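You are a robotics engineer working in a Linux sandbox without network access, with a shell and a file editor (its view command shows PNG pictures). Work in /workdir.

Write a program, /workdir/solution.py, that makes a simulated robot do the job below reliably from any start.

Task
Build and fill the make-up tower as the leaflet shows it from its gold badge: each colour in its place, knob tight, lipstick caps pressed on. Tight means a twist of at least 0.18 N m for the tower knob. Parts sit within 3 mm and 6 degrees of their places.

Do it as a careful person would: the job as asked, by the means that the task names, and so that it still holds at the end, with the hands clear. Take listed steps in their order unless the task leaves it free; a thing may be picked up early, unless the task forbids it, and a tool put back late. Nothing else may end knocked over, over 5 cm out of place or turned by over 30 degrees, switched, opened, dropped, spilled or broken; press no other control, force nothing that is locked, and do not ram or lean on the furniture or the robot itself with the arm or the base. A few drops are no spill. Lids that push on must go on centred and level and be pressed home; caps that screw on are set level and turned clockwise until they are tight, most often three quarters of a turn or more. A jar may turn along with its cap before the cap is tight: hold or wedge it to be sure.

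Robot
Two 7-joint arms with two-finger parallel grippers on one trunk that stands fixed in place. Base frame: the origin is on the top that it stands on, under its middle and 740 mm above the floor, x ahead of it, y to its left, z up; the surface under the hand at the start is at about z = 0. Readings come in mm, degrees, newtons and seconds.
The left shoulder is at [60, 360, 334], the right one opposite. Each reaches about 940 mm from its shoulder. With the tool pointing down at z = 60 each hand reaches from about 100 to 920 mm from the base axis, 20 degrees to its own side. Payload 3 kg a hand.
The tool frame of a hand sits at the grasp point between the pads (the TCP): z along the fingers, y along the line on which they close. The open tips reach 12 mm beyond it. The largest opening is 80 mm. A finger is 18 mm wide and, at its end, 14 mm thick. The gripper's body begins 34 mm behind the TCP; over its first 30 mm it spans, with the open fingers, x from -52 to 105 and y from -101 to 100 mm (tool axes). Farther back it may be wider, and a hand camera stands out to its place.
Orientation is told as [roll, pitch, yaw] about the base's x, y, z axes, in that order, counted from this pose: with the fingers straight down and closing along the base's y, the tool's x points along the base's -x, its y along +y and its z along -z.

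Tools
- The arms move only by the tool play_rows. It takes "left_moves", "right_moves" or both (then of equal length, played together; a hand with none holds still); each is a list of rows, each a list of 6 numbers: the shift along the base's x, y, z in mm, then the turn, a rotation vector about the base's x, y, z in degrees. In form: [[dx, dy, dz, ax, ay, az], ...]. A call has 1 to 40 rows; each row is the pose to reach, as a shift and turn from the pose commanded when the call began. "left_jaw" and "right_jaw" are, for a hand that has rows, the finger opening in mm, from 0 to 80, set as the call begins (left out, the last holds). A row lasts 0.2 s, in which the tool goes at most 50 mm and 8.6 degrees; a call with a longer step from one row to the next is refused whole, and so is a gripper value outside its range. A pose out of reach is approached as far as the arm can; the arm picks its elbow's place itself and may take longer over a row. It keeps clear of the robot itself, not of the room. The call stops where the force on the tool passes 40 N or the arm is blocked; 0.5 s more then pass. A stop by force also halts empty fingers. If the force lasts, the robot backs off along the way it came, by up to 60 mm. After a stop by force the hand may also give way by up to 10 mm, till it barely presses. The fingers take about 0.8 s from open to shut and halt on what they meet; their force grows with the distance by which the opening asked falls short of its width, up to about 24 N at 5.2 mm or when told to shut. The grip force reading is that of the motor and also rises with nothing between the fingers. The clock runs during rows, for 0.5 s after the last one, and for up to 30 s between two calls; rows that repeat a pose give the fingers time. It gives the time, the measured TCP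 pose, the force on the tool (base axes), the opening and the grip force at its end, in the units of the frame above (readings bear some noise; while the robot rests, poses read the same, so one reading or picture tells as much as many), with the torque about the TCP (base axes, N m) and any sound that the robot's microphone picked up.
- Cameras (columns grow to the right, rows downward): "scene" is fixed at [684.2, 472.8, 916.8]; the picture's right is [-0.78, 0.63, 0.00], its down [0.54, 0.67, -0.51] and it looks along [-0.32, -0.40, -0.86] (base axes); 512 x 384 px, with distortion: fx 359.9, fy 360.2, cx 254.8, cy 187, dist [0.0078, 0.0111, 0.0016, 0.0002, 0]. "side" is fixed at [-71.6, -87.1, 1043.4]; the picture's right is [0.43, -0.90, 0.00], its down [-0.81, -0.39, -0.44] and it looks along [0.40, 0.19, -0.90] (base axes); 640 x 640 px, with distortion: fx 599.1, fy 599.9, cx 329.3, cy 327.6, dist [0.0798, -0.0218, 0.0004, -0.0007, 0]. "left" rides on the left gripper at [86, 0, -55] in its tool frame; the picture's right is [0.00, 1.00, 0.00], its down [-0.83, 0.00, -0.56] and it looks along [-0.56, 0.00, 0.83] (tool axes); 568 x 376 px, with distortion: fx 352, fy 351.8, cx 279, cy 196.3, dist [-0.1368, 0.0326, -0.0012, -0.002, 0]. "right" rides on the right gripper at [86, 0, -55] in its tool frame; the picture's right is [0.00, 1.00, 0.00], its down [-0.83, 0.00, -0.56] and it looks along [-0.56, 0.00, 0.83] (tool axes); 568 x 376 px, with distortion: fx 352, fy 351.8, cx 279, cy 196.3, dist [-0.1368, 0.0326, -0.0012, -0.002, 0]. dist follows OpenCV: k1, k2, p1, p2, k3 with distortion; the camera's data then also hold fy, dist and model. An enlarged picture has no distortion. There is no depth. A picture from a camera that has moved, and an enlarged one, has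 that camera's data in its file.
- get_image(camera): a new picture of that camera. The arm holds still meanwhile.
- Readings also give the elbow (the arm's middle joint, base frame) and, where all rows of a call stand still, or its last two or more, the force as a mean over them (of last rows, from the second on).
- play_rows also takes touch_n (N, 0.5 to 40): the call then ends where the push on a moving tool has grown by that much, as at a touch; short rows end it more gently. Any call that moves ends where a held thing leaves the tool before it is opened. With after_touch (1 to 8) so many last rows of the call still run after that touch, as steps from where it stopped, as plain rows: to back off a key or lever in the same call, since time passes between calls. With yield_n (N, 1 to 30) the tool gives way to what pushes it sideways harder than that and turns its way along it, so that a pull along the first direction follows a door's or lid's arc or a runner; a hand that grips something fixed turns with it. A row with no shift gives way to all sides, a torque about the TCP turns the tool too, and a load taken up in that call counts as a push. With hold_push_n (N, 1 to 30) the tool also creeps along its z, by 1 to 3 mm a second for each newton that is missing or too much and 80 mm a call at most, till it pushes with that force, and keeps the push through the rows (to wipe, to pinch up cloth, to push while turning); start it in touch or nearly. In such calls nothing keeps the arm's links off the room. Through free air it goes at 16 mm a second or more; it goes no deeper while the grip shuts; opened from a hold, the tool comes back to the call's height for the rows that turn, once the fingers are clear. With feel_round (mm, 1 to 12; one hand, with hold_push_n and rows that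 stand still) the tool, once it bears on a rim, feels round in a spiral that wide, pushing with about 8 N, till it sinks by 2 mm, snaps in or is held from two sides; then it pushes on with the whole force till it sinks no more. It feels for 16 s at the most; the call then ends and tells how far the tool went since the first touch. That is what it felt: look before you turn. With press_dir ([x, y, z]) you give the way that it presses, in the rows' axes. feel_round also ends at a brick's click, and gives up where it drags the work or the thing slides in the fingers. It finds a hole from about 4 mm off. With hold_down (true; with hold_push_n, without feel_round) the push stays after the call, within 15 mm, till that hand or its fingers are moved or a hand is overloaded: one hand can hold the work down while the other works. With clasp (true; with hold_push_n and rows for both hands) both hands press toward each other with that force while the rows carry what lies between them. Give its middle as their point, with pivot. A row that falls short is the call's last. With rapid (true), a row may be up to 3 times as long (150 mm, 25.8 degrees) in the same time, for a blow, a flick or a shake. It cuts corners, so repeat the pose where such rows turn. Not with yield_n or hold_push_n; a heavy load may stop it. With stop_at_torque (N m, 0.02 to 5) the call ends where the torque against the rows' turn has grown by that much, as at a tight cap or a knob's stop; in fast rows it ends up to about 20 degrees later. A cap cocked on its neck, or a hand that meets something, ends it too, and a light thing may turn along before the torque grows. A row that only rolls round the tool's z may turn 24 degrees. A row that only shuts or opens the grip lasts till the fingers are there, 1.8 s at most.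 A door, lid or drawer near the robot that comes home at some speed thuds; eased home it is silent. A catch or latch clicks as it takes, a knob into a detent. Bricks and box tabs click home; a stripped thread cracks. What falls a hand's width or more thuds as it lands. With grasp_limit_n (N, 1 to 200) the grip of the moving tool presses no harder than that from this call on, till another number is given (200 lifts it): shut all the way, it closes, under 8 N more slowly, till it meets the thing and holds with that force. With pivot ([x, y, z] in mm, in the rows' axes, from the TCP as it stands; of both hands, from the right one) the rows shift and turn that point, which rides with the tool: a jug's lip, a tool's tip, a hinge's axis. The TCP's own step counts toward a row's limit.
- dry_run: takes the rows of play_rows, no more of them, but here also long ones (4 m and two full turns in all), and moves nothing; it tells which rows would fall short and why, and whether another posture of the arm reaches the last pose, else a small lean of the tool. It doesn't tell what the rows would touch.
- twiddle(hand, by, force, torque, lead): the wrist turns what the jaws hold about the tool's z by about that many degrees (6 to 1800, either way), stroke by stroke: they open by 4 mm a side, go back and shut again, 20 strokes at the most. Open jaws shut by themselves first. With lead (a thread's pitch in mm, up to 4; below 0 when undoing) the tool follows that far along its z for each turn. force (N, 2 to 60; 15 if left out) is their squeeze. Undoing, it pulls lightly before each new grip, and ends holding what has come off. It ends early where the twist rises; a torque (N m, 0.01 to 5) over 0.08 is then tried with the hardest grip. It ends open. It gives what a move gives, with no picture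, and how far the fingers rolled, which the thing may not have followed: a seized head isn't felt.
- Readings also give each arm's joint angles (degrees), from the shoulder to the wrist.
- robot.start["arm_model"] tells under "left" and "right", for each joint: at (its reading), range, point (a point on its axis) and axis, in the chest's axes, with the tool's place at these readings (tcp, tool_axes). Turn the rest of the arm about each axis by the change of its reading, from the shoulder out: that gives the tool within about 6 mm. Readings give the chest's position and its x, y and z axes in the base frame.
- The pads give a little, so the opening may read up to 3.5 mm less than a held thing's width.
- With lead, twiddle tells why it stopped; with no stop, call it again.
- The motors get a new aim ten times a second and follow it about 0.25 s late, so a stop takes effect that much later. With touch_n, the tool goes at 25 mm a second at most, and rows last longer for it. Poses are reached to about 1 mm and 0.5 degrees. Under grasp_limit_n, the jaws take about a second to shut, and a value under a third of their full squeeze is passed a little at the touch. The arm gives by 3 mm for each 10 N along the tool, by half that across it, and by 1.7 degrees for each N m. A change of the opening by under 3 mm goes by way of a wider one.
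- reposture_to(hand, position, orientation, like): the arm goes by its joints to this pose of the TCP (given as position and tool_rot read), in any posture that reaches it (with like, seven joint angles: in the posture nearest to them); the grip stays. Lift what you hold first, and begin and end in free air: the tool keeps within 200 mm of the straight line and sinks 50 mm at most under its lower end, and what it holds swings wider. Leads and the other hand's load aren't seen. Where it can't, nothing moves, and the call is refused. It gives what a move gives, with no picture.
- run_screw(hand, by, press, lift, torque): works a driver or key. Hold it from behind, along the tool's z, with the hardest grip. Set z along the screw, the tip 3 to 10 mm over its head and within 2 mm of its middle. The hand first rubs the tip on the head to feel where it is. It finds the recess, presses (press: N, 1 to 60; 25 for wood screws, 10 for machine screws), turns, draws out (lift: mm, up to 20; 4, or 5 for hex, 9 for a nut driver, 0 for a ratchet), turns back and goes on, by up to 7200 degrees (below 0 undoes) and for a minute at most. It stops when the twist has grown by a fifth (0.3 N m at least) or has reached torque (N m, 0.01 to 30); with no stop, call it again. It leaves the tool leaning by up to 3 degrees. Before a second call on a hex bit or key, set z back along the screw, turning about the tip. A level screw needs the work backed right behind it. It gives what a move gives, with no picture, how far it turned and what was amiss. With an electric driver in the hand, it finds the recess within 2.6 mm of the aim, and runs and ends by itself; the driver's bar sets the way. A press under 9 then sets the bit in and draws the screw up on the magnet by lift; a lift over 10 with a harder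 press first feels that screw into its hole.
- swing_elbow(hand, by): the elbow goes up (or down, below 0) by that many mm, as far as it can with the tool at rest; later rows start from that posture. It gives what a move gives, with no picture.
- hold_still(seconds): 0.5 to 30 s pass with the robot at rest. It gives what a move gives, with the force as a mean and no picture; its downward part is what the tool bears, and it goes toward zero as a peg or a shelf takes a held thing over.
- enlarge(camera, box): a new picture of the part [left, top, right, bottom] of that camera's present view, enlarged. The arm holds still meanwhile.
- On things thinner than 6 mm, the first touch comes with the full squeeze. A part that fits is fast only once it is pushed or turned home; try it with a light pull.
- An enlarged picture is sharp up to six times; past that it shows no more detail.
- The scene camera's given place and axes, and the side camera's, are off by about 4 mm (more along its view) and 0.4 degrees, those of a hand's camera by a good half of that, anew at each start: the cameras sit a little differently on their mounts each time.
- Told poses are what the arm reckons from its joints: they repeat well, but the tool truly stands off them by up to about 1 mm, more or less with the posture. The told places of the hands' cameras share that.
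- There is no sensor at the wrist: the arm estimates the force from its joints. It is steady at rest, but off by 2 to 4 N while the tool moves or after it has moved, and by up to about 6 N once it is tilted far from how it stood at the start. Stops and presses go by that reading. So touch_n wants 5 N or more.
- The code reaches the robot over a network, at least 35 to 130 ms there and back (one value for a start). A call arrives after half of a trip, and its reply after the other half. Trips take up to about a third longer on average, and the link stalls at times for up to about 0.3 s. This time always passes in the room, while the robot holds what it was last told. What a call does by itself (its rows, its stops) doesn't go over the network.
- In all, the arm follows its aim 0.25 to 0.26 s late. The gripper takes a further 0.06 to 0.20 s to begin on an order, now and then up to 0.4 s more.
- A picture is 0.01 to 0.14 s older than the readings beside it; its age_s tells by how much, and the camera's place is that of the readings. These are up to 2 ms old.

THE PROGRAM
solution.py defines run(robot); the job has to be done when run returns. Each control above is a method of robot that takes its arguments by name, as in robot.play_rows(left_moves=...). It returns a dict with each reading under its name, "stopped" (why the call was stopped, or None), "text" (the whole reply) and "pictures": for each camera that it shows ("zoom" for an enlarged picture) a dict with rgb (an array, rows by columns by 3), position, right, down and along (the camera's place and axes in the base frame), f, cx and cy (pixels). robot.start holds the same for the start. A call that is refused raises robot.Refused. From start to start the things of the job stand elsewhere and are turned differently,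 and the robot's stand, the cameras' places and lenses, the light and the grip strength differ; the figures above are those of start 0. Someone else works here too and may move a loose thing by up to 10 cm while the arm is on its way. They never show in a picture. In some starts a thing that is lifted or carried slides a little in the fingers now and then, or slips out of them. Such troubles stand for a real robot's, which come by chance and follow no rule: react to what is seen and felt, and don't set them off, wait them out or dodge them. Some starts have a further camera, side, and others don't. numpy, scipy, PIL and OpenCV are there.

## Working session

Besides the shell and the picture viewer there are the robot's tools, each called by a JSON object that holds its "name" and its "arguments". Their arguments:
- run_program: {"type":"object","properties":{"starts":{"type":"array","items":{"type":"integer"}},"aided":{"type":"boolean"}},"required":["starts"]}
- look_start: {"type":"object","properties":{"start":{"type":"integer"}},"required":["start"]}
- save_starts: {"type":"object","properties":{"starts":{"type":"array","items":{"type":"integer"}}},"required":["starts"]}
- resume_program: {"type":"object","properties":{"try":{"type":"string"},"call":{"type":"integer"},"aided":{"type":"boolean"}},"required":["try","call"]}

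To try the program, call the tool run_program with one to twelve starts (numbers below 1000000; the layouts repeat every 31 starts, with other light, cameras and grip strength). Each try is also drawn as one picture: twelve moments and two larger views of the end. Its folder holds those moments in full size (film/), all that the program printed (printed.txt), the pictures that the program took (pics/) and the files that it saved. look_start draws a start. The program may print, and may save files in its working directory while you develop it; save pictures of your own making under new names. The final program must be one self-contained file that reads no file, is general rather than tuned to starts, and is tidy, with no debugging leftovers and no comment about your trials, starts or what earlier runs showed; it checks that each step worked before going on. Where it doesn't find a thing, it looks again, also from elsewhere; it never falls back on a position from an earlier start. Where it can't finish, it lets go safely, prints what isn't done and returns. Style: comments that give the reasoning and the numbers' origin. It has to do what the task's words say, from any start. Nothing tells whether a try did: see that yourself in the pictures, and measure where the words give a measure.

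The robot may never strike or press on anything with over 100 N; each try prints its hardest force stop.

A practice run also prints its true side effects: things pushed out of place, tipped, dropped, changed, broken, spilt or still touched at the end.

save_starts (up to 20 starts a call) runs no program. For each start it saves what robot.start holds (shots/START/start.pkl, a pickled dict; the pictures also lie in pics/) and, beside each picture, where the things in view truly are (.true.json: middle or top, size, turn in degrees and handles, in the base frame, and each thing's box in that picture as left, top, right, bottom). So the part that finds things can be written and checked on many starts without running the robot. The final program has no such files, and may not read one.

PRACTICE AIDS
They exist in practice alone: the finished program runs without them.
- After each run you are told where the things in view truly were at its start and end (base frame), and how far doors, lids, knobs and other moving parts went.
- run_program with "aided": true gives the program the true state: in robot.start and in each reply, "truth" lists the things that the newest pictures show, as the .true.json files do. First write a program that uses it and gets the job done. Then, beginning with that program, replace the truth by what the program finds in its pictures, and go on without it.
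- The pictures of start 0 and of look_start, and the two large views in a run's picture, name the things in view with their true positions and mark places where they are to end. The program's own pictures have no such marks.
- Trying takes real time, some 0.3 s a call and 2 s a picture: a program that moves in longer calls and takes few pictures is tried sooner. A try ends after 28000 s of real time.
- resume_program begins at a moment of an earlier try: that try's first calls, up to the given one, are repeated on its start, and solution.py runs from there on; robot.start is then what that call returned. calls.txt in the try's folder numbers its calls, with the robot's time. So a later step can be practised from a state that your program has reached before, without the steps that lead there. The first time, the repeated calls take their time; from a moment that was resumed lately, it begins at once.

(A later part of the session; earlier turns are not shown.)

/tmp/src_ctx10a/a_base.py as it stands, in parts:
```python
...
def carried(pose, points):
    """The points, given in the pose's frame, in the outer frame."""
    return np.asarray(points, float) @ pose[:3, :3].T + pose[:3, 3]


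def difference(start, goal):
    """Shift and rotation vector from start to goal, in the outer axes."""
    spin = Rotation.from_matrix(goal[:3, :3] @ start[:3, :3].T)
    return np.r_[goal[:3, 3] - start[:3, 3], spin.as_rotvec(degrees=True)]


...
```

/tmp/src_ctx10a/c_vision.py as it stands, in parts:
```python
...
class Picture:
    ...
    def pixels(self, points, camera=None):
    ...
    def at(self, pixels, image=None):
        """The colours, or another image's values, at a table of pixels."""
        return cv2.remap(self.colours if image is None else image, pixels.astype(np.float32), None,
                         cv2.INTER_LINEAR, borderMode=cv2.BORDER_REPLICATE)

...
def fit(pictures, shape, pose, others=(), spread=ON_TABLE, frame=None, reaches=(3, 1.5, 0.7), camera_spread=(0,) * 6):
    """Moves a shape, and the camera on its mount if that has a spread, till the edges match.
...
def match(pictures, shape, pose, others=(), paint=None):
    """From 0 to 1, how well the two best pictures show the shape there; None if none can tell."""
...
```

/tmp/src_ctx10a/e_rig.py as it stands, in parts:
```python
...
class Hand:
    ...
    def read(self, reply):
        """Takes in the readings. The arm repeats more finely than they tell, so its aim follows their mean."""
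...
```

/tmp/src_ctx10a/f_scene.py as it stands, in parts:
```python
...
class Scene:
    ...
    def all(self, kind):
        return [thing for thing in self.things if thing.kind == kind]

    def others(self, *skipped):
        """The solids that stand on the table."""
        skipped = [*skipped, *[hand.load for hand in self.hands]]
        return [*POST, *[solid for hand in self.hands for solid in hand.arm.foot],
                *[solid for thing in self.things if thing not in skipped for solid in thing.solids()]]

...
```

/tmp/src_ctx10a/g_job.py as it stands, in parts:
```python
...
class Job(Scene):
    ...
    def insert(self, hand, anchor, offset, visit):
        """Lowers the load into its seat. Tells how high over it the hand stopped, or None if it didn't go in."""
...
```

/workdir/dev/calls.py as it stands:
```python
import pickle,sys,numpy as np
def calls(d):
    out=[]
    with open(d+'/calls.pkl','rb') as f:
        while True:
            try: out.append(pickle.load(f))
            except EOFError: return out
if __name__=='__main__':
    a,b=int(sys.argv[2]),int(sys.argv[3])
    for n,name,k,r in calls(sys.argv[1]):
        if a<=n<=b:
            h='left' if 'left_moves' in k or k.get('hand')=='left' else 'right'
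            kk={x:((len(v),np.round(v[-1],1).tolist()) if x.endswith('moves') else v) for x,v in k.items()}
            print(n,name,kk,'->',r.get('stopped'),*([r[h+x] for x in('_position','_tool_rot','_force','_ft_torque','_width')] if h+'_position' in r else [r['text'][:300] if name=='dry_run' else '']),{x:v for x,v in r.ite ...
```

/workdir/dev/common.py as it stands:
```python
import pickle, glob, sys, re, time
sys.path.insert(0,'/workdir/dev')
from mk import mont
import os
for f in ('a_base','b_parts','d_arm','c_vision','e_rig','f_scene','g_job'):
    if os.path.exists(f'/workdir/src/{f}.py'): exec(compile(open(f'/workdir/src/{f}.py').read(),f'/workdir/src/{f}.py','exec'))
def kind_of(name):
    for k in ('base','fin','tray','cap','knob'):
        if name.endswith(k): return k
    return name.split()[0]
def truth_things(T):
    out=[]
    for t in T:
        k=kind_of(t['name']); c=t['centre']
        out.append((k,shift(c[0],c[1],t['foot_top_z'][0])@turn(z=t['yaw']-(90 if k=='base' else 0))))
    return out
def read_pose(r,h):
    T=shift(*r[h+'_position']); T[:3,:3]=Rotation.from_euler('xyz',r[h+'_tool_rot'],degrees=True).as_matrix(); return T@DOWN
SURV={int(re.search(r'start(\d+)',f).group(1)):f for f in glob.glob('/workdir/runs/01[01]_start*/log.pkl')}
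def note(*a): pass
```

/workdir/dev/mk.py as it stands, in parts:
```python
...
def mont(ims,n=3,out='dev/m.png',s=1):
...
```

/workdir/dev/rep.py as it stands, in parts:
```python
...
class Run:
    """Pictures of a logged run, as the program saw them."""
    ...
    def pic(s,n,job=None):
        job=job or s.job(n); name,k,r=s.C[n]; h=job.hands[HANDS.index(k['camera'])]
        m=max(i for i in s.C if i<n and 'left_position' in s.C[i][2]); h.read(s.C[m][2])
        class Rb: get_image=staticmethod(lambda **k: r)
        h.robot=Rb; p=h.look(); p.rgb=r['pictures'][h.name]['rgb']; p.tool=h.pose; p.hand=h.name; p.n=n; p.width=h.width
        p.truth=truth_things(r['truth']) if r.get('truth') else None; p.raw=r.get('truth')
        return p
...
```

```bash
cd /workdir && for s in 37 33 47 49 52 57 58 59; do echo == $s $(grep "TROUBLE\|DROP\|ASIDE\|TOWER\| twist" runs/031_start$s/notes.txt | cut -c1-50 | sed 's/TROUBLE //; s/isn.t where it.*//' | tr '\n' ';'); done; echo; grep -B1 "TROUBLE Lost" runs/031_start56/notes.txt | head -24 | grep -v "^--" | cut -c1-120; f(){ grep -v " tower \| locate base\| locate tray\|torques\| turned\|released 0\.[0-9]*$\|UNTWIST" runs/031_start$1/notes.txt | cut -c1-160; }; f 55 | sed -n '/ badge/,/DONE 4/p' | grep -v "locate fin.* 0\.[6-9][0-9]$" | head -90
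```

```text
== 37 143 OutOfReach('the left hand has no way t;143 TOWER right 7.0 8.0 <174.4 36.8 0.0|-92.8> <26;167 DROPPED yellow <438.5 119.8 182.1|37.1 s3.6> s;167 Lost("the yellow pot ;246 DROPPED tray <325.6 378.5 77.4|81.4 s0.2> stop;246 Lost("the tray ;393 twist 0.21 True;
== 33 134 TOWER right 11.3 8.0 <243.2 39.2 0.0|-0.4> <27;151 OutOfReach('the left hand has no way t;153 OutOfReach('the left hand has no way t;184 DROPPED green <237.7 351.5 81.3|-43.9 s0.2> st;184 Lost("the green pot ;205 DROPPED green <236.7 336.2 79.8|-44.4 s0.1> st;205 Lost("the green pot ;327 twist -0.01 False;351 twist -0.05 False;417 twist 0.18 True;433 twist 0.22 True;
== 47 79 OutOfReach('the right hand has no way t;103 OutOfReach('the left hand has no way t;105 OutOfReach('the left hand has no way t;107 OutOfReach('the left hand has no way t;115 ASIDE;211 Lost("the blue pot ;369 twist 0.30 True;
== 49 319 twist 0.27 True;
== 52 322 twist 0.31 True;416 Lost("the cap ;
== 57 156 OutOfReach('the right hand has no way ;157 OutOfReach('the left hand has no way t;166 Lost("the green pot ;181 OutOfReach('the left hand has no way t;183 OutOfReach('the right hand has no way ;349 twist 0.27 True;
== 58 262 twist 0.14 False;342 twist 0.22 True;
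== 59 45 TOWER left 2.33 8.0 <196.2 -105.0 0.0|55.8> <22;356 twist 0.28 True;361 OutOfReach('the right hand has no way ;362 OutOfReach('the right hand has no way ;363 OutOfReach('the right hand has no way ;364 OutOfReach('the right hand has no way ;365 OutOfReach('the right hand has no way ;366 OutOfReach('the right hand has no way ;367 OutOfReach('the right hand has no way ;

140 locate black [-0.77 0.52 -0.14 0.00 0.00 0.01] 0.47
140 TROUBLE Lost("the black pot isn't where it was")
156 locate black [0.52 -1.25 -0.20 0.00 0.00 0.02] 0.47
156 TROUBLE Lost("the black pot isn't where it was")
189 locate black [-11.9 0.26 0.01 0.00 0.00 -0.00] 0.14
189 TROUBLE Lost("the black pot isn't where it was")
212 DROPPED black <262.9 47.4 189.9|-157.4 s3.4> stopped in row 21 (right hand): the held thing left the tool; the comma
212 TROUBLE Lost("the black pot isn't where it was")
251 DROPPED black <270.2 29.1 180.9|-157.7 s2.6> stopped in row 27 (right hand): the held thing left the tool; the comma
251 TROUBLE Lost("the black pot isn't where it was")
306 locate green [0.00 0.00 0.29 0.00 0.00 -0.03] 0
306 TROUBLE Lost("the green pot isn't where it was")
400 DROPPED knob <341.8 -151.3 80.8|0.8 s0.2> None None
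400 TROUBLE Lost("the knob isn't where it was")
425 tower 0
425 TROUBLE Lost("the tray isn't where it was")
32 badge <293.2 96.8 0.0|-34.0> [0.00 0.70 0.30 0.00] 0.63
32 plan directly fin right <268.9 273.1 4.0|71.3> 0.00 5.0 0.94 11 [0.00 0.00 1.00]
40 grasp None 2.70 [-0.22 -0.04 0.30 -0.16 0.16 0.17] [1.10 0.90 2.10]
47 down True [0.07 -0.33 0.44 0.14 -0.25 -0.16] [2.10 1.50 1.90] None
51 sits fin [0.72 0.97 0.45 0.00 0.00 0.12] 0.84
51 DONE 1
51 TOWER right 20.3 8.0 <293.0 96.4 0.0|55.7> <353.0 46.4 0.0|100.7> 0.00
59 grasp None 36.7 [-0.02 0.19 -0.10 -0.08 -0.12 0.34] [-0.90 1.00 0.00]
63 moved None <352.9 46.5 -0.0|100.7 s0.1>
64 plan directly fin left <236.7 284.0 4.0|71.3> 60.0 12.8 1.61 11 [-0.28 -0.82 0.50]
74 grasp None 2.70 [-0.73 -0.66 0.45 0.03 0.09 -0.02] [-1.10 2.40 -0.30]
81 down True [0.43 0.58 0.39 -0.22 0.08 -0.12] [1.60 0.20 2.60] None
85 sits fin [-0.10 0.52 1.19 0.00 0.00 -0.70] 0.72
85 DONE 2
85 plan directly fin left <204.5 294.9 4.0|71.3> 45.0 17.4 2.08 11 [-0.23 -0.67 0.71]
90 TROUBLE OutOfReach('the left hand has no way there')
90 plan directly fin left <204.5 294.9 4.0|71.3> 45.0 17.5 2.24 11 [-0.23 -0.67 0.71]
92 TROUBLE OutOfReach('the left hand has no way there')
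92 TOWER right 21.5 8.0 <354.7 45.6 -0.0|100.6 s0.1> <354.7 45.6 -0.0|10.6 s0.1> 0.00
100 grasp None 36.7 [-0.66 0.02 0.02 -0.01 -0.10 0.04] [1.30 -0.30 4.3]
104 moved None <354.7 45.7 0.0|10.7 s0.1>
105 plan directly fin left <204.5 294.9 4.0|71.3> 60.0 13.3 1.52 11 [-0.28 -0.82 0.50]
109 TROUBLE OutOfReach('the left hand has no way there')
109 plan by_a_spot fin right <204.5 294.9 4.0|71.3> 30.0 1.56 1.19 80 [0.00 0.00 1.00]
117 grasp None 67.5 [-0.06 -0.22 -0.13 0.08 -0.03 -0.21] [-0.20 -0.90 1.80]
118 ASIDE
122 aside [0.50 0.14 -0.09 -0.10 0.11 0.11]
126 plan directly fin right <440.0 -380.0 0.0|0.0> 0.00 1.57 1.11 17 [0.00 0.00 1.00]
130 locate fin [0.93 -2.05 0.00 0.00 0.00 0.20] 0.16
130 TROUBLE Lost("the fin isn't where it was")
140 fin [[0.90 <441.4 -380.7 1.5|0.4 s90.0>] [0.15 <441.1 -390.9 0.0|170.0>] [0.04 <305.9 -549.6 0.0|-0.4>]]
140 plan by_a_spot fin left <172.3 305.8 4.0|71.3> 60.0 2.41 1.07 80 [0.82 -0.28 0.50]
148 grasp None 67.5 [-0.25 -0.22 0.65 -0.16 0.16 -0.25] [2.90 -0.80 -1.60]
149 ASIDE
153 aside [0.40 -0.54 7.1 -0.04 -0.06 0.02]
157 plan directly fin right <200.0 160.0 0.0|180.0> 0.00 1.36 1.11 17 [0.00 0.00 1.00]
162 locate fin [-4.4 -1.66 0.01 0.00 0.00 0.21] 0.16
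162 TROUBLE Lost("the fin isn't where it was")
175 fin [[0.95 <198.9 160.1 1.5|-0.1 s90.0>] [0.08 <186.4 131.8 0.0|90.3>] [0.05 <-121.2 177.9 1.5|90.2 s90.0>]]
175 plan by_a_spot fin right <441.4 -380.7 1.5|0.4 s90.0> 45.0 7.7 1.76 80 [-0.00 0.71 0.71]
182 grasp None 67.0 [-0.04 0.05 -0.15 -0.10 -0.07 0.25] [-0.70 -0.20 1.20]
183 ASIDE
187 aside [0.60 0.49 0.29 0.03 0.08 0.12]
191 plan directly fin right <440.0 -380.0 0.0|180.0> 0.00 1.57 1.11 17 [0.00 0.00 1.00]
199 grasp None 2.70 [-0.31 0.01 -0.20 0.10 0.10 0.09] [0.60 -0.20 1.10]
206 down True [0.48 0.34 -0.49 -0.20 -0.03 0.00] [0.40 -2.10 2.70] None
210 sits fin [0.26 0.12 -0.34 0.00 0.00 -0.06] 0.52
210 DONE 3
210 plan by_a_spot fin right <198.9 160.1 1.5|-0.1 s90.0> 66.0 10.9 1.19 80 [0.00 0.00 1.00]
217 grasp None 67.0 [-0.19 -0.78 -0.42 0.10 0.18 -0.28] [-0.10 -1.60 0.30]
218 ASIDE
222 aside [0.50 0.21 1.12 -0.03 -0.04 -0.17]
226 plan directly fin right <440.0 -380.0 0.0|0.0> 0.00 1.57 1.28 17 [0.00 0.00 1.00]
230 locate fin [-13.1 10.8 -0.03 0.00 0.00 -0.48] 0.16
230 TROUBLE Lost("the fin isn't where it was")
240 fin [[0.95 <440.3 -326.3 1.5|-0.3 s90.0>] [0.21 <440.4 -370.6 0.0|165.8>] [0.00 <602.0 -548.7 1.5|-0.2 s90.0>]]
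240 plan by_a_spot fin right <440.3 -326.3 1.5|-0.3 s90.0> 45.0 7.7 1.76 80 [0.00 0.71 0.71]
248 grasp None 67.0 [0.08 0.19 -0.35 0.20 0.07 -0.01] [1.00 -0.50 2.10]
249 ASIDE
253 aside [-0.10 0.07 3.8 -0.16 -0.29 -0.09]
257 plan directly fin right <440.0 -380.0 0.0|180.0> 0.00 1.57 1.28 17 [0.00 0.00 1.00]
261 locate fin [-14.7 10.7 -0.00 0.00 0.00 -0.33] 0.17
261 TROUBLE Lost("the fin isn't where it was")
271 fin [[0.93 <440.2 -326.8 1.5|-0.4 s90.0>] [0.20 <439.5 -371.4 0.0|166.5>]]
271 plan by_a_spot fin right <440.2 -326.8 1.5|-0.4 s90.0> 45.0 7.7 1.76 80 [0.01 0.71 0.71]
279 grasp None 67.0 [0.56 0.17 -0.65 0.10 -0.00 0.03] [1.00 0.40 1.80]
280 ASIDE
284 aside [-0.30 0.24 0.44 -0.23 -0.13 -0.04]
288 plan directly fin right <440.0 -380.0 0.0|180.0> 0.00 1.57 1.28 17 [0.00 0.00 1.00]
292 locate fin [-14.7 10.9 0.03 0.00 0.00 -0.20] 0.05
292 TROUBLE Lost("the fin isn't where it was")
302 fin [[0.94 <439.5 -376.5 1.5|-0.3 s90.0>] [0.09 <440.7 -377.4 0.0|-179.0>] [0.00 <584.0 -548.4 1.5|-0.6 s90.0>]]
302 plan by_a_spot fin right <439.5 -376.5 1.5|-0.3 s90.0> 45.0 7.7 1.76 80 [0.00 0.71 0.71]
310 grasp None 67.0 [0.20 -0.51 0.55 0.10 -0.14 0.12] [0.30 -0.30 3.2]
311 DROPPED fin <440.7 -373.8 58.4|179.9 s89.9> stopped in row 5 (right hand): the held thing left the tool; the commanded pose is now the measured one None
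311 TROUBLE Lost("the fin isn't where it was")
321 fin [[0.92 <440.5 -359.5 1.5|-0.2 s90.0>] [0.23 <441.0 -361.9 0.0|0.5>]]
321 plan by_a_spot fin right <440.5 -359.5 1.5|-0.2 s90.0> 45.0 7.7 1.76 80 [0.00 0.71 0.71]
329 grasp None 67.0 [-0.10 0.37 0.15 -0.10 -0.07 0.24] [0.20 1.80 2.50]
330 ASIDE
334 aside [0.80 -0.50 0.68 0.13 0.07 0.02]
338 plan directly fin right <440.0 -380.0 0.0|180.0> 0.00 1.57 1.28 17 [0.00 0.00 1.00]
342 locate fin [0.10 -5.2 -0.02 0.00 0.00 -0.08] 0.17
342 TROUBLE Lost("the fin isn't where it was")
352 fin [[0.92 <441.6 -383.7 1.5|-0.1 s90.0>] [0.15 <441.1 -395.6 0.0|171.8>] [0.09 <296.6 -550.2 0.0|-0.4>]]
352 plan by_a_spot fin right <441.6 -383.7 1.5|-0.1 s90.0> 45.0 7.7 1.76 80 [0.00 0.71 0.71]
359 grasp None 67.0 [-0.67 0.24 -0.55 -0.00 -0.14 0.05] [2.00 1.50 2.30]
360 ASIDE
364 aside [0.60 0.17 0.62 -0.10 0.01 -0.06]
368 plan directly fin right <440.0 -380.0 0.0|180.0> 0.00 1.57 1.28 17 [0.00 0.00 1.00]
```

```bash
cd /workdir && cat > dev/t55.py <<'E'
import sys; sys.path.insert(0,'/workdir/dev')
import numpy as np, glob, re
from calls import calls
d='/workdir/runs/'+sys.argv[1]; N=open(d+'/notes.txt').read()
want=[int(n) for n,k in re.findall(r'^(\d+) aside',N,re.M) and [(m.group(1),0) for m in re.finditer(r'^(\d+) aside',N,re.M)]]
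C={n:(nm,k,{x:v for x,v in r.items() if x!='pictures'}) for n,nm,k,r in calls(d)}
for a in want:
    k=C[a][1]; h='left' if 'left_moves' in k else 'right'; p=np.array(C[a][2][h+'_position']); out=[]
    for n in range(a-2,a+5):
        r=C[n][2]; t=min(r.get('truth') or [],key=lambda t:np.linalg.norm(np.array(t['centre'])-p),default=None)
        if t and 'fin' in t['name']: out.append('%s t%d w%.0f F%.0f'%(np.round(np.array(t['centre'])-[*p[:2],0]).astype(int).tolist(),t['tilt'],r[h+'_width'],r[h+'_force'][2]))
    if out: print(a,C[a][2][h+'_tool_rot'],' | '.join(out))
E
for r in 031_start55 031_start47 030_start44 030_start55 030_start34 030_start46 029_start50 029_start37; do echo $r; python3 dev/t55.py $r; done
```

```text
031_start55
122 [0.1, -29.9, 90.0] [0, 1, 107] t0 w68 F1 | [0, 1, 57] t0 w68 F3 | [0, 1, 28] t0 w68 F1 | [0, 1, 28] t0 w68 F0 | [0, -16, 22] t39 w80 F0 | [0, -25, 2] t90 w80 F2 | [0, -25, 2] t90 w0 F2
153 [0.0, 60.0, -90.0] [-1, 4, 106] t0 w68 F0 | [-1, 4, 54] t0 w68 F1 | [0, 4, 28] t0 w68 F0 | [-1, 4, 28] t0 w68 F-0 | [-1, -24, 5] t84 w80 F-0 | [-1, -24, 2] t90 w80 F-1 | [-1, -24, 2] t90 w0 F-1
187 [0.0, -45.0, 90.1] [-1, 12, 108] t180 w67 F1 | [-1, 13, 57] t180 w67 F2 | [0, 13, 28] t180 w67 F1 | [-1, 13, 28] t180 w68 F-0 | [-1, 13, 28] t180 w80 F-1 | [-1, 13, 28] t180 w80 F2 | [-1, 13, 28] t180 w0 F1
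222 [-0.3, 66.0, 89.5] [0, -14, 107] t1 w67 F2 | [0, -14, 57] t1 w67 F2 | [0, -14, 28] t0 w67 F4 | [0, -14, 28] t0 w68 F3 | [0, 15, 5] t84 w80 F2 | [0, 12, 2] t90 w80 F1 | [0, 12, 2] t90 w0 F1
253 [-0.4, -44.9, 90.2] [0, 13, 107] t0 w67 F1 | [0, 13, 53] t1 w67 F1 | [0, 13, 28] t1 w67 F2 | [0, 13, 28] t1 w68 F0 | [0, 42, 8] t76 w80 F0 | [0, 40, 2] t90 w80 F1 | [0, 40, 2] t90 w0 F1
284 [-0.2, -44.8, 90.1] [0, 14, 107] t3 w67 F1 | [0, 14, 57] t3 w67 F0 | [0, 14, 28] t3 w67 F2 | [0, 14, 28] t3 w68 F2 | [0, -10, 2] t90 w80 F1 | [0, -10, 2] t90 w80 F1 | [0, -10, 2] t90 w0 F0
334 [0.0, -45.1, 90.0] [-1, 14, 107] t180 w67 F2 | [-1, 14, 57] t180 w67 F2 | [0, 14, 28] t180 w67 F2 | [0, 14, 28] t180 w68 F1 | [0, -16, 3] t93 w80 F1 | [0, -16, 2] t90 w80 F1 | [0, -16, 2] t90 w0 F2
364 [0.0, -44.9, 89.9] [0, 13, 108] t0 w67 F-0 | [-1, 13, 57] t0 w67 F1 | [0, 14, 28] t0 w67 F3 | [-1, 13, 28] t0 w68 F3 | [-1, 13, 28] t0 w80 F2 | [-1, 13, 28] t0 w80 F2 | [-1, 13, 28] t0 w0 F1
031_start47
119 [-0.1, -30.1, 90.2] [-1, 1, 108] t0 w68 F1 | [-1, 1, 58] t0 w68 F1 | [-1, 1, 27] t0 w68 F4 | [-1, 1, 27] t0 w68 F4 | [0, 1, 28] t0 w80 F-0 | [0, 1, 28] t0 w80 F0 | [0, 1, 28] t0 w0 F0
030_start44
030_start55
030_start34
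172 [-0.1, -30.1, -90.0] [0, -1, 108] t0 w68 F-1 | [0, -2, 57] t0 w68 F0 | [0, -1, 27] t0 w68 F5 | [0, -2, 27] t0 w68 F5 | [0, -28, 2] t90 w80 F0 | [0, -28, 2] t90 w80 F-2 | [0, -28, 2] t90 w80 F0
030_start46
123 [0.1, -30.0, -89.7] [0, -2, 107] t0 w68 F-0 | [0, -2, 57] t0 w68 F-1 | [0, -2, 28] t0 w68 F2 | [0, -2, 28] t0 w68 F1 | [0, -29, 3] t87 w80 F1 | [0, -29, 2] t90 w80 F-2 | [0, -29, 2] t90 w80 F0
029_start50
029_start37Traceback (most recent call last):
  File "/workdir/dev/t55.py", line 11, in <module>
    if t and 'fin' in t['name']: out.append('%s t%d w%.0f F%.0f'%(np.round(np.array(t['centre'])-[*p[:2],0]).astype(int).tolist(),t['tilt'],r[h+'_width'],r[h+'_force'][2]))
                                                                                                                                            ~^^^^^^^^^^^^
KeyError: 'left_width'
Traceback (most recent call last):
  File "/workdir/dev/t55.py", line 11, in <module>
    if t and 'fin' in t['name']: out.append('%s t%d w%.0f F%.0f'%(np.round(np.array(t['centre'])-[*p[:2],0]).astype(int).tolist(),t['tilt'],r[h+'_width'],r[h+'_force'][2]))
                                                                                                                                            ~^^^^^^^^^^^^
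KeyError: 'right_width'
Traceback (most recent call last):
  File "/workdir/dev/t55.py", line 11, in <module>
    if t and 'fin' in t['name']: out.append('%s t%d w%.0f F%.0f'%(np.round(np.array(t['centre'])-[*p[:2],0]).astype(int).tolist(),t['tilt'],r[h+'_width'],r[h+'_force'][2]))
                                                                                                                                            ~^^^^^^^^^^^^
KeyError: 'right_width'
Traceback (most recent call last):
  File "/workdir/dev/t55.py", line 11, in <module>
    if t and 'fin' in t['name']: out.append('%s t%d w%.0f F%.0f'%(np.round(np.array(t['centre'])-[*p[:2],0]).astype(int).tolist(),t['tilt'],r[h+'_width'],r[h+'_force'][2]))
                                                                                                                                            ~^^^^^^^^^^^^
KeyError: 'right_width'
Traceback (most recent call last):
  File "/workdir/dev/t55.py", line 11, in <module>
    if t and 'fin' in t['name']: out.append('%s t%d w%.0f F%.0f'%(np.round(np.array(t['centre'])-[*p[:2],0]).astype(int).tolist(),t['tilt'],r[h+'_width'],r[h+'_force'][2]))
                                                                                                                                            ~^^^^^^^^^^^^
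KeyError: 'right_width'
```

```bash
cd /workdir && export OMP_NUM_THREADS=1 && cat dev/rep.py && cat > dev/t56.py <<'E'
import sys; sys.path.insert(0,'/workdir/dev')
from rep import *
import re
ims=[]
for name in sys.argv[1:]:
    R=Run(name); N=open(f'/workdir/runs/{name}/notes.txt').read()
    ns=[int(n) for n in re.findall(r'^(\d+) locate fin',N,re.M)][6:8]
    job=R.job(ns[0]); rack=job.all('fin rack')[0]; P=[R.pic(job,n) for n in ns]
    pose=fit(P,rack.shape,rack.pose,job.others(rack),(5,5,.3,0,0,3))[0]; print(name,difference(rack.pose,pose).round(2),match(P,rack.shape,pose,job.others(rack)))
    g=np.stack(np.meshgrid(np.arange(-25,25,.125),np.arange(-66,66,.125),[15.],indexing='ij'),-1)[:,:,0]
    im=np.clip(P[-1].at(P[-1].pixels(carried(pose,g)))*170,0,255).astype(np.uint8)
    for y in (-60,-51,-17,17,51,60): im[:30,int((y+66)*8)]=(0,255,0)
    im[40,:40]=im[360,:40]=(0,255,0); ims.append(im[:200])
mont(ims,1)
E
python3 dev/t56.py 031_start49 031_start52 031_start58 031_start57
```

```text
from common import *
from calls import calls
class Run:
    """Pictures of a logged run, as the program saw them."""
    def __init__(s,pat):
        s.d=glob.glob(f'/workdir/runs/{pat}')[0]; s.C={n:(name,k,r) for n,name,k,r in calls(s.d)}
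        s.states={int(os.path.basename(f)[6:10]):pickle.load(open(f,'rb')) for f in glob.glob(s.d+'/state_*.pkl')}
    def state(s,n):
        ks=[k for k in s.states if k<=n]; return s.states[max(ks) if ks else min(s.states)]
    def job(s,n):
        d=s.state(n)
        class Rb: start=d['start']; Refused=RuntimeError
        job=Job(Rb)
        job.things=[Thing(t['kind'],t['pose']) for t in d['things']]
        for x,t in zip(job.things,d['things']): x.on=job.all('base')[0] if t.get('seated') else None if t.get('on') is None else job.things[t['on']]
        job.base=job.all('base')[0]; job.walls=[Solid(*w) for w in d.get('walls',[])]
        if not hasattr(s,'cal'):
            s.cal={}
            for h in job.hands:
                ns=[n for n,(name,k,r) in s.C.items() if name=='get_image' and k['camera']==h.name]
                if len(ns) and min(s.C)<5:
                    P=[s.pic(n,job) for n in ns[:12]]; h.width=80; h.calibrate(P[:5]); s.cal[h.name]=dict(mount=h.mount,greys=h.greys,offsets=h.offsets)
                else: s.cal[h.name]={k:d['hands'][HANDS.index(h.name)][k] for k in('mount','greys','offsets')}
        for h in job.hands: vars(h).update({k:(list(v) if k!='mount' else v) for k,v in s.cal[h.name].items()})
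        return job
    def pic(s,n,job=None):
        job=job or s.job(n); name,k,r=s.C[n]; h=job.hands[HANDS.index(k['camera'])]
        m=max(i for i in s.C if i<n and 'left_position' in s.C[i][2]); h.read(s.C[m][2])
        class Rb: get_image=staticmethod(lambda **k: r)
        h.robot=Rb; p=h.look(); p.rgb=r['pictures'][h.name]['rgb']; p.tool=h.pose; p.hand=h.name; p.n=n; p.width=h.width
        p.truth=truth_things(r['truth']) if r.get('truth') else None; p.raw=r.get('truth')
        return p
def draw(p,items,others=(),s=2,crop=None):
    im=cv2.resize((255*(p.rgb/255.)**.75).astype(np.uint8),None,fx=s,fy=s,interpolation=cv2.INTER_CUBIC)
    for shape,pose in items:
        o=Outline(p,shape,pose,list(others)); px=p.pixels(carried(pose,o.points))
        if not o.count: continue
        f=o.found(px[None],o.normals*np.maximum(.6*o.scale,1.3)[:,None])[0]
        for (u,v),x in zip((px+.5)*s-.5,f): cv2.circle(im,(int(round(u)),int(round(v))),0 if s<3 else 1,(0,255,0) if x>.2 else (255,255,0) if x>-.1 else (255,0,0),-1)
    if crop: im=im[int(crop[1]*s):int(crop[3]*s),int(crop[0]*s):int(crop[2]*s)].copy()
    cv2.putText(im,str(p.n),(3,15),0,.5,(255,255,0),1); return im
def near(p,kind,pose): return min((q for k,q in p.truth if k==kind),key=lambda q:np.linalg.norm(q[:3,3]-pose[:3,3]))Traceback (most recent call last):
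  File "/workdir/dev/t56.py", line 8, in <module>
    job=R.job(ns[0]); rack=job.all('fin rack')[0]; P=[R.pic(job,n) for n in ns]
                                                      ~~~~~^^^^^^^
  File "/workdir/dev/rep.py", line 27, in pic
    job=job or s.job(n); name,k,r=s.C[n]; h=job.hands[HANDS.index(k['camera'])]
                                  ~~~^^^
KeyError: <common.Job object at 0x7fb56cec46e0>
```

```bash
cd /workdir; wc -l src/*.py; cat src/a_base.py src/b_parts.py src/d_arm.py
```

```text
   184 src/a_base.py
    48 src/b_parts.py
   421 src/c_vision.py
   146 src/d_arm.py
   188 src/e_rig.py
   380 src/f_scene.py
   529 src/g_job.py
  1896 total
"""Builds and fills the make-up tower with two arms and their hand cameras."""
import itertools
from collections import namedtuple
from contextlib import suppress
from copy import copy

import cv2
import numpy as np
from scipy.spatial.transform import Rotation

HANDS = ("left", "right")


class Trouble(Exception):
    """A step did not work out; whoever catches it tries again or gives up."""


class OutOfReach(Trouble):
    """A way was turned down before the arm moved."""


class Lost(Trouble):
    """A thing has to be looked for again."""

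    def __init__(self, thing, why="isn't where it was"):
        super().__init__(f"the {NAMES.get(thing.kind, thing.kind)} {why}")
        self.thing = thing


# ---------------------------------------------------------------- poses and solids
# Poses are 4 x 4 matrices. Lengths are in mm, angles in degrees.

def shift(x=0.0, y=0.0, z=0.0):
    pose = np.eye(4)
    pose[:3, 3] = x, y, z
    return pose


def turn(x=0.0, y=0.0, z=0.0):
    """The turn by this rotation vector."""
    pose = np.eye(4)
    pose[:3, :3] = Rotation.from_rotvec([x, y, z], degrees=True).as_matrix()
    return pose


def inverse(pose):
    return np.linalg.inv(pose)


def carried(pose, points):
    """The points, given in the pose's frame, in the outer frame."""
    return np.asarray(points, float) @ pose[:3, :3].T + pose[:3, 3]


def difference(start, goal):
    """Shift and rotation vector from start to goal, in the outer axes."""
    spin = Rotation.from_matrix(goal[:3, :3] @ start[:3, :3].T)
    return np.r_[goal[:3, 3] - start[:3, 3], spin.as_rotvec(degrees=True)]


def nudged(pose, change):
    """The counterpart of difference: the pose after that shift and turn."""
    moved = turn(*change[3:]) @ pose
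    moved[:3, 3] = pose[:3, 3] + change[:3]
    return moved


def heading(pose):
    return np.degrees(np.arctan2(pose[1, 0], pose[0, 0]))


def slant(pose):
    """The angle between the pose's z and the vertical."""
    return np.degrees(np.arccos(np.clip(pose[2, 2], -1, 1)))


def apart(a, b):
    """The level distance between two poses."""
    return np.linalg.norm(a[:2, 3] - b[:2, 3])


def lies(pose):
    return 45 < slant(pose) < 135


def alike(a, b):
    return apart(a, b) < 8 and abs(slant(a) - slant(b)) < 45


def unit(vectors):
    return vectors / (np.linalg.norm(vectors, axis=-1, keepdims=True) + 1e-12)


# A box, or a cylinder along its z. A cylinder may have a bore and a rounded upper edge.
Solid = namedtuple("Solid", "pose half paint round bore fillet", defaults=(False, 0.0, 0.0))


def cylinder(radius, low, high, paint=None, x=0.0, y=0.0, bore=0.0, fillet=0.0):
    half = np.array([radius, radius, (high - low) / 2])
    return Solid(shift(x, y, (low + high) / 2), half, paint, True, bore, fillet)


def box(xs, ys, zs, paint=None):
    spans = np.array([xs, ys, zs], float)
    return Solid(shift(*spans.mean(1)), np.abs(spans[:, 1] - spans[:, 0]) / 2, paint)


def placed(pose, solids):
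    return [solid._replace(pose=pose @ solid.pose) for solid in solids]


def top(solid):
    return solid.pose[2, 3] + np.abs(solid.pose[2, :3]) @ solid.half


def fourfold(solids):
    return [solid for k in range(4) for solid in placed(turn(z=90 * k), solids)]


def distance(points, solid):
    """From each point to the solid's surface, below zero inside it."""
    local = (points - solid.pose[:3, 3]) @ solid.pose[:3, :3]
    if solid.round:
        radius = np.hypot(local[..., 0], local[..., 1])
        wall = np.maximum(radius - solid.half[0], solid.bore - radius if solid.bore else -np.inf)
        out = np.stack([wall, np.abs(local[..., 2]) - solid.half[2]], -1)
    else:
        out = np.abs(local) - solid.half
    return np.linalg.norm(np.maximum(out, 0), axis=-1) + np.minimum(out.max(-1), 0)


def clearance(centres, radii, solids, enough=40.0):
    """The least gap between balls (the last but one axis) and solids, up to `enough`."""
    gap = np.full(centres.shape[:-2], enough)
    each = centres.reshape(-1, *centres.shape[-2:])
    low, high = each.min(0) - radii[:, None] - enough, each.max(0) + radii[:, None] + enough
    for solid in solids:
        extent = np.abs(solid.pose[:3, :3]) @ solid.half
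        middle = solid.pose[:3, 3]
        near = ((middle + extent > low) & (middle - extent < high)).all(1)
        if near.any():
            gap = np.minimum(gap, (distance(centres[..., near, :], solid) - radii[near]).min(-1))
    return gap


def round_span(start, rays, radius):
    """Where rays enter and leave an endless cylinder about the z axis."""
    square = rays[:, 0] ** 2 + rays[:, 1] ** 2 + 1e-12
    middle = -(rays[:, :2] @ start[:2]) / square
    half = middle ** 2 - (start[:2] @ start[:2] - radius ** 2) / square
    half = np.where(half > 0, np.sqrt(np.abs(half)), -np.inf)
    return middle - half, middle + half


def cast(origin, rays, solids):
    """For each ray, the number of the first solid that it meets (or -1) and the normal there."""
    depth, which = np.full(len(rays), np.inf), np.full(len(rays), -1)
    normals = np.tile([0.0, 0.0, 1.0], (len(rays), 1))
    for number, solid in enumerate(solids):
        towards = solid.pose[:3, 3] - origin
        along = rays @ towards
        near = np.flatnonzero(towards @ towards - along * np.abs(along) < solid.half @ solid.half)
        if not len(near):
            continue
        start, local = -towards @ solid.pose[:3, :3], rays[near] @ solid.pose[:3, :3] + 1e-12
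        enter = (-np.sign(local) * solid.half - start) / local
        leave = (np.sign(local) * solid.half - start) / local
        if solid.round:
            enter[:, 1] = -np.inf
            enter[:, 0], leave[:, 0] = round_span(start, local, solid.half[0])
        face, first, last = enter.argmax(1), enter.max(1), leave.min(1)
        normal = -np.eye(3)[face] * np.sign(local)
        if solid.round:
            inside = np.zeros(len(near), bool)
            if solid.bore:
                opens, closes = round_span(start, local, solid.bore)
                inside = (opens < first) & (first < closes)
                first = np.where(inside, closes, first)
            outward = unit((start + np.clip(first, 0, 1e4)[:, None] * local) * [1, 1, 0])
            normal = np.where(inside[:, None], -outward, np.where(face[:, None] == 0, outward, normal))
        hit = (0 < first) & (first < last) & (first < depth[near])
        depth[near[hit]], which[near[hit]] = first[hit], number
        normals[near[hit]] = normal[hit] @ solid.pose[:3, :3].T
    return which, normals, depth


# ---------------------------------------------------------------- the things
# Sizes are measured in close pictures. Each thing's frame lies at the middle of its foot.

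POTS = ("black", "yellow", "green", "blue")
LIPSTICKS = ("purple", "pink", "orange", "red")
NAMES = {**{colour: colour + " pot" for colour in POTS}, **{colour: colour + " lipstick" for colour in LIPSTICKS}}
FLOOR, DECK = 14.0, 70.0  # the heights on which the fins and pots, and the tray, come to rest
RING, SOCKET, FIN_MIDDLE = 53.2, 40.1, 48.0  # distances from the tower's axis

JAR = [cylinder(15, 0, 3), cylinder(18.8, 3, 23, "white")]  # a pot without its lid; the foot is rounded
SHAPES = {
    "base": [cylinder(83, 0, FLOOR, "white"), cylinder(87, 1.4, 24.2, "white", bore=83),
             box((-13, 13), (-13, 13), (FLOOR, DECK), "white"), box((-8, 8), (-8, 8), (DECK, 74.6), "white"),
             cylinder(3, 74.6, 90, "gold"),
             *fourfold([cylinder(23, FLOOR, 19, "white", RING / 2 ** 0.5, RING / 2 ** 0.5, bore=20.3),
                        *[box((13, 19), (1.75 * side, 4.75 * side), (FLOOR, 66), "white") for side in (-1, 1)],
                        *[box((76, 83), (1.75 * side, 4.75 * side), (FLOOR, 26), "white") for side in (-1, 1)]])],
    "fin": [box((-34, 34), (-1.5, 1.5), (0, 55), "fin")],
    "tray": [cylinder(57.1, 0.8, 5.6, "white", bore=11.9),
             *fourfold([box((8.35, 12), (-12, 12), (0.8, 5.6), "white"),
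                        cylinder(13.9, 5.6, 22, "white", SOCKET, bore=11.3)])],
    "knob": [cylinder(12.5, 0, 3.5, "gold"), cylinder(8, 3.5, 18, "gold"), cylinder(13, 18, 36, "gold", fillet=2.5)],
    "cap": [cylinder(10.3, 0, 37, "gold", fillet=0.5)],
    **{colour: [*JAR, cylinder(19.6, 23, 33, colour, fillet=1.5)] for colour in POTS},
    **{colour: [cylinder(10, 0, 34, colour), cylinder(7.5, 34, 52, "gold"), cylinder(6, 52, 62, colour, fillet=4)]
       for colour in LIPSTICKS},
    "black": [*JAR, cylinder(19.6, 23, 32.9, "black", fillet=1.5), cylinder(19.6, 32.9, 33, "shine", fillet=1.5)],
    "leaflet": placed(turn(y=-60), [box((0, 300), (-215, 215), (-6, 6))]),
    "fin rack": [box((-20, 20), (-60, 60), (0, 15), "dark wood")],
    "wooden rack": [box((-95, 95), (-22, 22), (0, 15), "wood")],
}


def on_its_side(radius, length):
    return [turn(z=yaw) @ shift(z=radius) @ turn(x=90) @ shift(z=-length / 2) for yaw in range(0, 360, 8)]


def on_its_head(length):
    return [shift(z=length) @ turn(x=180)]


# The further ways in which a thing may rest after a fall. A cap on its head has its upright outline.
FALLEN = {"fin": [on_its_side(1.5, 55)], "cap": [on_its_side(10.3, 37)],
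          "knob": [on_its_side(12.8, 36), on_its_head(36)],
          **{colour: [on_its_side(19.2, 33), on_its_head(33)] for colour in POTS},
          **{colour: [on_its_side(10, 62)] for colour in LIPSTICKS}}

# ---------------------------------------------------------------- the arms

DOWN = np.diag([-1.0, 1.0, -1.0, 1.0])  # the tool's axes at roll, pitch and yaw zero
CAMERA = shift(86, 0, -55) @ turn(y=-34.18) @ turn(z=90)  # the hand camera in the tool frame, as told
PAD = 3.5  # the pads run from 5 behind the TCP to 12 beyond it; this is their middle

# The post between the arms with its foot and bracket, measured in pictures.
POST = [cylinder(50, 0, 50), cylinder(44, 50, 88), box((-125, 72), (-26, 26), (88, 104)),
        cylinder(27, 104, 118, None, -98), cylinder(16, 104, 1200)]


def tool_pose(position, yaw, lean=0.0):
    """Fingers down; a lean above zero lifts the camera's side of the hand."""
    return shift(*position) @ turn(z=yaw) @ turn(y=lean) @ DOWN


def beads(start, end, count, radius):
    return np.c_[np.linspace(start, end, count), np.full(count, radius)]


def hand_balls(opening):
    """Balls (x, y, z, radius) in the tool frame that fill the gripper.

    A finger is 14 thick at its pad and flares to 26 at 21 behind the TCP.
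    """
    balls = [beads((x, -89, -46), (x, 89, -46), 15, 12) for x in (-8, 8)]
    balls += [beads((0, -72, -72), (0, 72, -72), 7, 30), beads((0, -72, -122), (0, 72, -122), 2, 22),
              beads((-39, 0, -57), (-39, 0, -76), 2, 16), beads((88, 0, -64), (88, 0, -64), 1, 22),
              beads((40, 0, -86), (60, 0, -78), 2, 10), beads((0, 0, -128), (0, 0, -215), 3, 47)]
    for side, x in itertools.product((-1, 1), (-7, 0, 7)):
        tip, knuckle = side * (opening / 2 + 12), side * (opening / 2 + 24)
        balls += [beads((x, tip, 10), (1.1 * x, knuckle, -21), 6, 2),
                  beads((x, side * (opening / 2 + 2), 10), (1.1 * x, knuckle, -30), 2, 2)]
    return np.vstack(balls)


UPPER_ARM, FOREARM = 3, 11  # the numbers of their first balls


class Arm:
    """The kinematics and bulk of one arm, from the model that the robot tells."""

    def __init__(self, model, chest):
        self.at = np.array(model["at"], float)
        self.low, self.high = np.array(model["range"], float).T
        self.points = carried(chest, model["point"])
        self.axes = unit(np.array(model["axis"]) @ chest[:3, :3].T)
        self.tool_at = shift(*carried(chest, model["tcp"]))
        axes = chest[:3, :3] @ np.array(model["tool_axes"]).T
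        self.tool_at[:3, :3] = Rotation.from_matrix(axes).as_matrix()
        self.shoulder = shoulder = self.points[0]
        upper, elbow, wrist = self.points[2:5]
        forearm = wrist + self.axes[4] * ((elbow - wrist) @ self.axes[4])
        # The links are tubes of some 115 across; the joints' housings stand out along their axes.
        links = {1: [beads(shoulder - 72 * self.axes[1], shoulder + 72 * self.axes[1], 3, 58)],
                 2: [beads(shoulder, upper, 6, 60)[1:]],
                 3: [beads(elbow - 55 * self.axes[3], elbow + 55 * self.axes[3], 3, 58)],
                 4: [beads(forearm, wrist, 7, 56)[:-1]],
                 5: [beads(wrist - 75 * self.axes[5], wrist + 10 * self.axes[5], 3, 52)]}
        self.link_of = np.concatenate([[k] * len(b) for k, rows in links.items() for b in rows])
        self.link_balls = np.vstack([b for rows in links.values() for b in rows])
        x, y = shoulder[:2]
        self.foot = [cylinder(74, 0, 25, None, x, y), cylinder(64, 25, 140, None, x, y),
                     cylinder(57, 140, 390, None, x, y),
                     box((x - 155, x), (y - 95, y + 95), (0, 25)), box((x - 130, x), (y - 65, y + 65), (25, 110))]

    def links(self, joints):
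        """For rows of joint angles, how each link has moved from the model's posture."""
        angles = np.radians(joints - self.at)
        step = np.tile(np.eye(4), (len(joints), 1, 1))
        moves = [step.copy()]
        for axis, point, angle in zip(self.axes, self.points, angles.T):
            step[:, :3, :3] = Rotation.from_rotvec(angle[:, None] * axis).as_matrix()
            step[:, :3, 3] = point - step[:, :3, :3] @ point
            moves.append(moves[-1] @ step)
        return np.stack(moves, 1)

    def tool(self, joints):
        return self.links(joints)[:, 7] @ self.tool_at

    def balls(self, joints, in_hand):
        """Centres and radii of the links' balls, followed by those given in the tool frame."""
        links = self.links(joints)
        moves = links[:, self.link_of]
        on_arm = np.einsum("nbij,bj->nbi", moves[..., :3, :3], self.link_balls[:, :3]) + moves[..., :3, 3]
        tool = links[:, 7] @ self.tool_at
        on_tool = in_hand[:, :3] @ tool[:, :3, :3].transpose(0, 2, 1) + tool[:, None, :3, 3]
        return np.concatenate([on_arm, on_tool], 1), np.r_[self.link_balls[:, 3], in_hand[:, 3]]

    def slack(self, joints):
        """How far the joints are from their nearest end."""
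        return np.minimum(joints - self.low, self.high - joints).min(-1)

    def solve(self, poses, joints, rounds=40, wrap=True):
        """Joint angles for the poses by damped least squares from these, and which are reached."""
        joints = np.array(joints, float)
        low, high = self.low + 1.5, self.high - 1.5
        middle = (low[6] + high[6]) / 2
        low[6], high[6] = -np.inf, np.inf  # the last joint is wrapped into its range afterwards
        for k in range(rounds + 1):
            links = self.links(joints)
            tool = links[:, 7] @ self.tool_at
            spin = Rotation.from_matrix(poses[:, :3, :3] @ tool[:, :3, :3].transpose(0, 2, 1))
            error = np.c_[(poses[:, :3, 3] - tool[:, :3, 3]) / 300, spin.as_rotvec()]
            if k == rounds:
                break
            axes = np.einsum("nkij,kj->nki", links[:, :7, :3, :3], self.axes)
            points = np.einsum("nkij,kj->nki", links[:, :7, :3, :3], self.points) + links[:, :7, :3, 3]
            slopes = np.concatenate([np.cross(axes, tool[:, None, :3, 3] - points) / 300, axes], 2)
            # The spare freedom keeps the elbow up and eases joints out of the last 15 degrees of their range.
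            wish = np.radians(np.maximum(low + 15 - joints, 0) - np.maximum(joints - high + 15, 0))
            wish[:, 2] -= np.radians(joints[:, 2]) / 2
            wish *= 0.3 * (k < rounds - 4)
            # A joint that is pressed against its end leaves the work to the others.
            pull = np.einsum("nki,ni->nk", slopes, error)
            slopes[((joints <= low) & (pull < 0)) | ((joints >= high) & (pull > 0))] = 0
            rest = error - np.einsum("nki,nk->ni", slopes, wish)
            square = slopes.transpose(0, 2, 1) @ slopes + 1e-3 * np.eye(6)
            step = wish + (slopes @ np.linalg.solve(square, rest[..., None]))[..., 0]
            step *= np.minimum(1, 0.4 / (np.abs(step).max(1, keepdims=True) + 1e-9))
            joints = np.clip(joints + np.degrees(step), low, high)
        if wrap:
            joints[:, 6] = (joints[:, 6] - middle + 180) % 360 - 180 + middle
        return joints, (np.linalg.norm(error, axis=1) < 1 / 300) & (self.slack(joints) > 1)

    def seeds(self, poses):
        """Starting angles: elbow up, and swung round to face each pose."""
        towards = poses[:, :3, 3] - 150 * poses[:, :3, 2] - self.shoulder
        joints = np.tile([0.0, 10, 0, 130, 0, 50, 0], (len(poses), 1))
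        joints[:, 0] += np.degrees(np.arctan2(towards[:, 1], towards[:, 0])) * self.axes[0, 2]
        # The last joint starts so that the hand is already turned the right way round.
        reached = self.tool(joints)
        spin = Rotation.from_matrix(reached[:, :3, :3].transpose(0, 2, 1) @ poses[:, :3, :3]).as_quat()
        joints[:, 6] += np.degrees(2 * np.arctan2(spin[:, 2], spin[:, 3])) * (self.axes[6] @ self.tool_at[:3, 2])
        return joints

    def posture(self, pose):
        return self.solve(pose[None], self.seeds(pose[None]))[0][0]

    def track(self, joints, poses):
        """The postures that the robot takes along the poses. It turns its joints as little as it can."""
        postures = [joints]
        for pose in poses:
            postures.append(self.solve(pose[None], postures[-1][None], 2, False)[0][0])
        return np.array(postures[1:])
```

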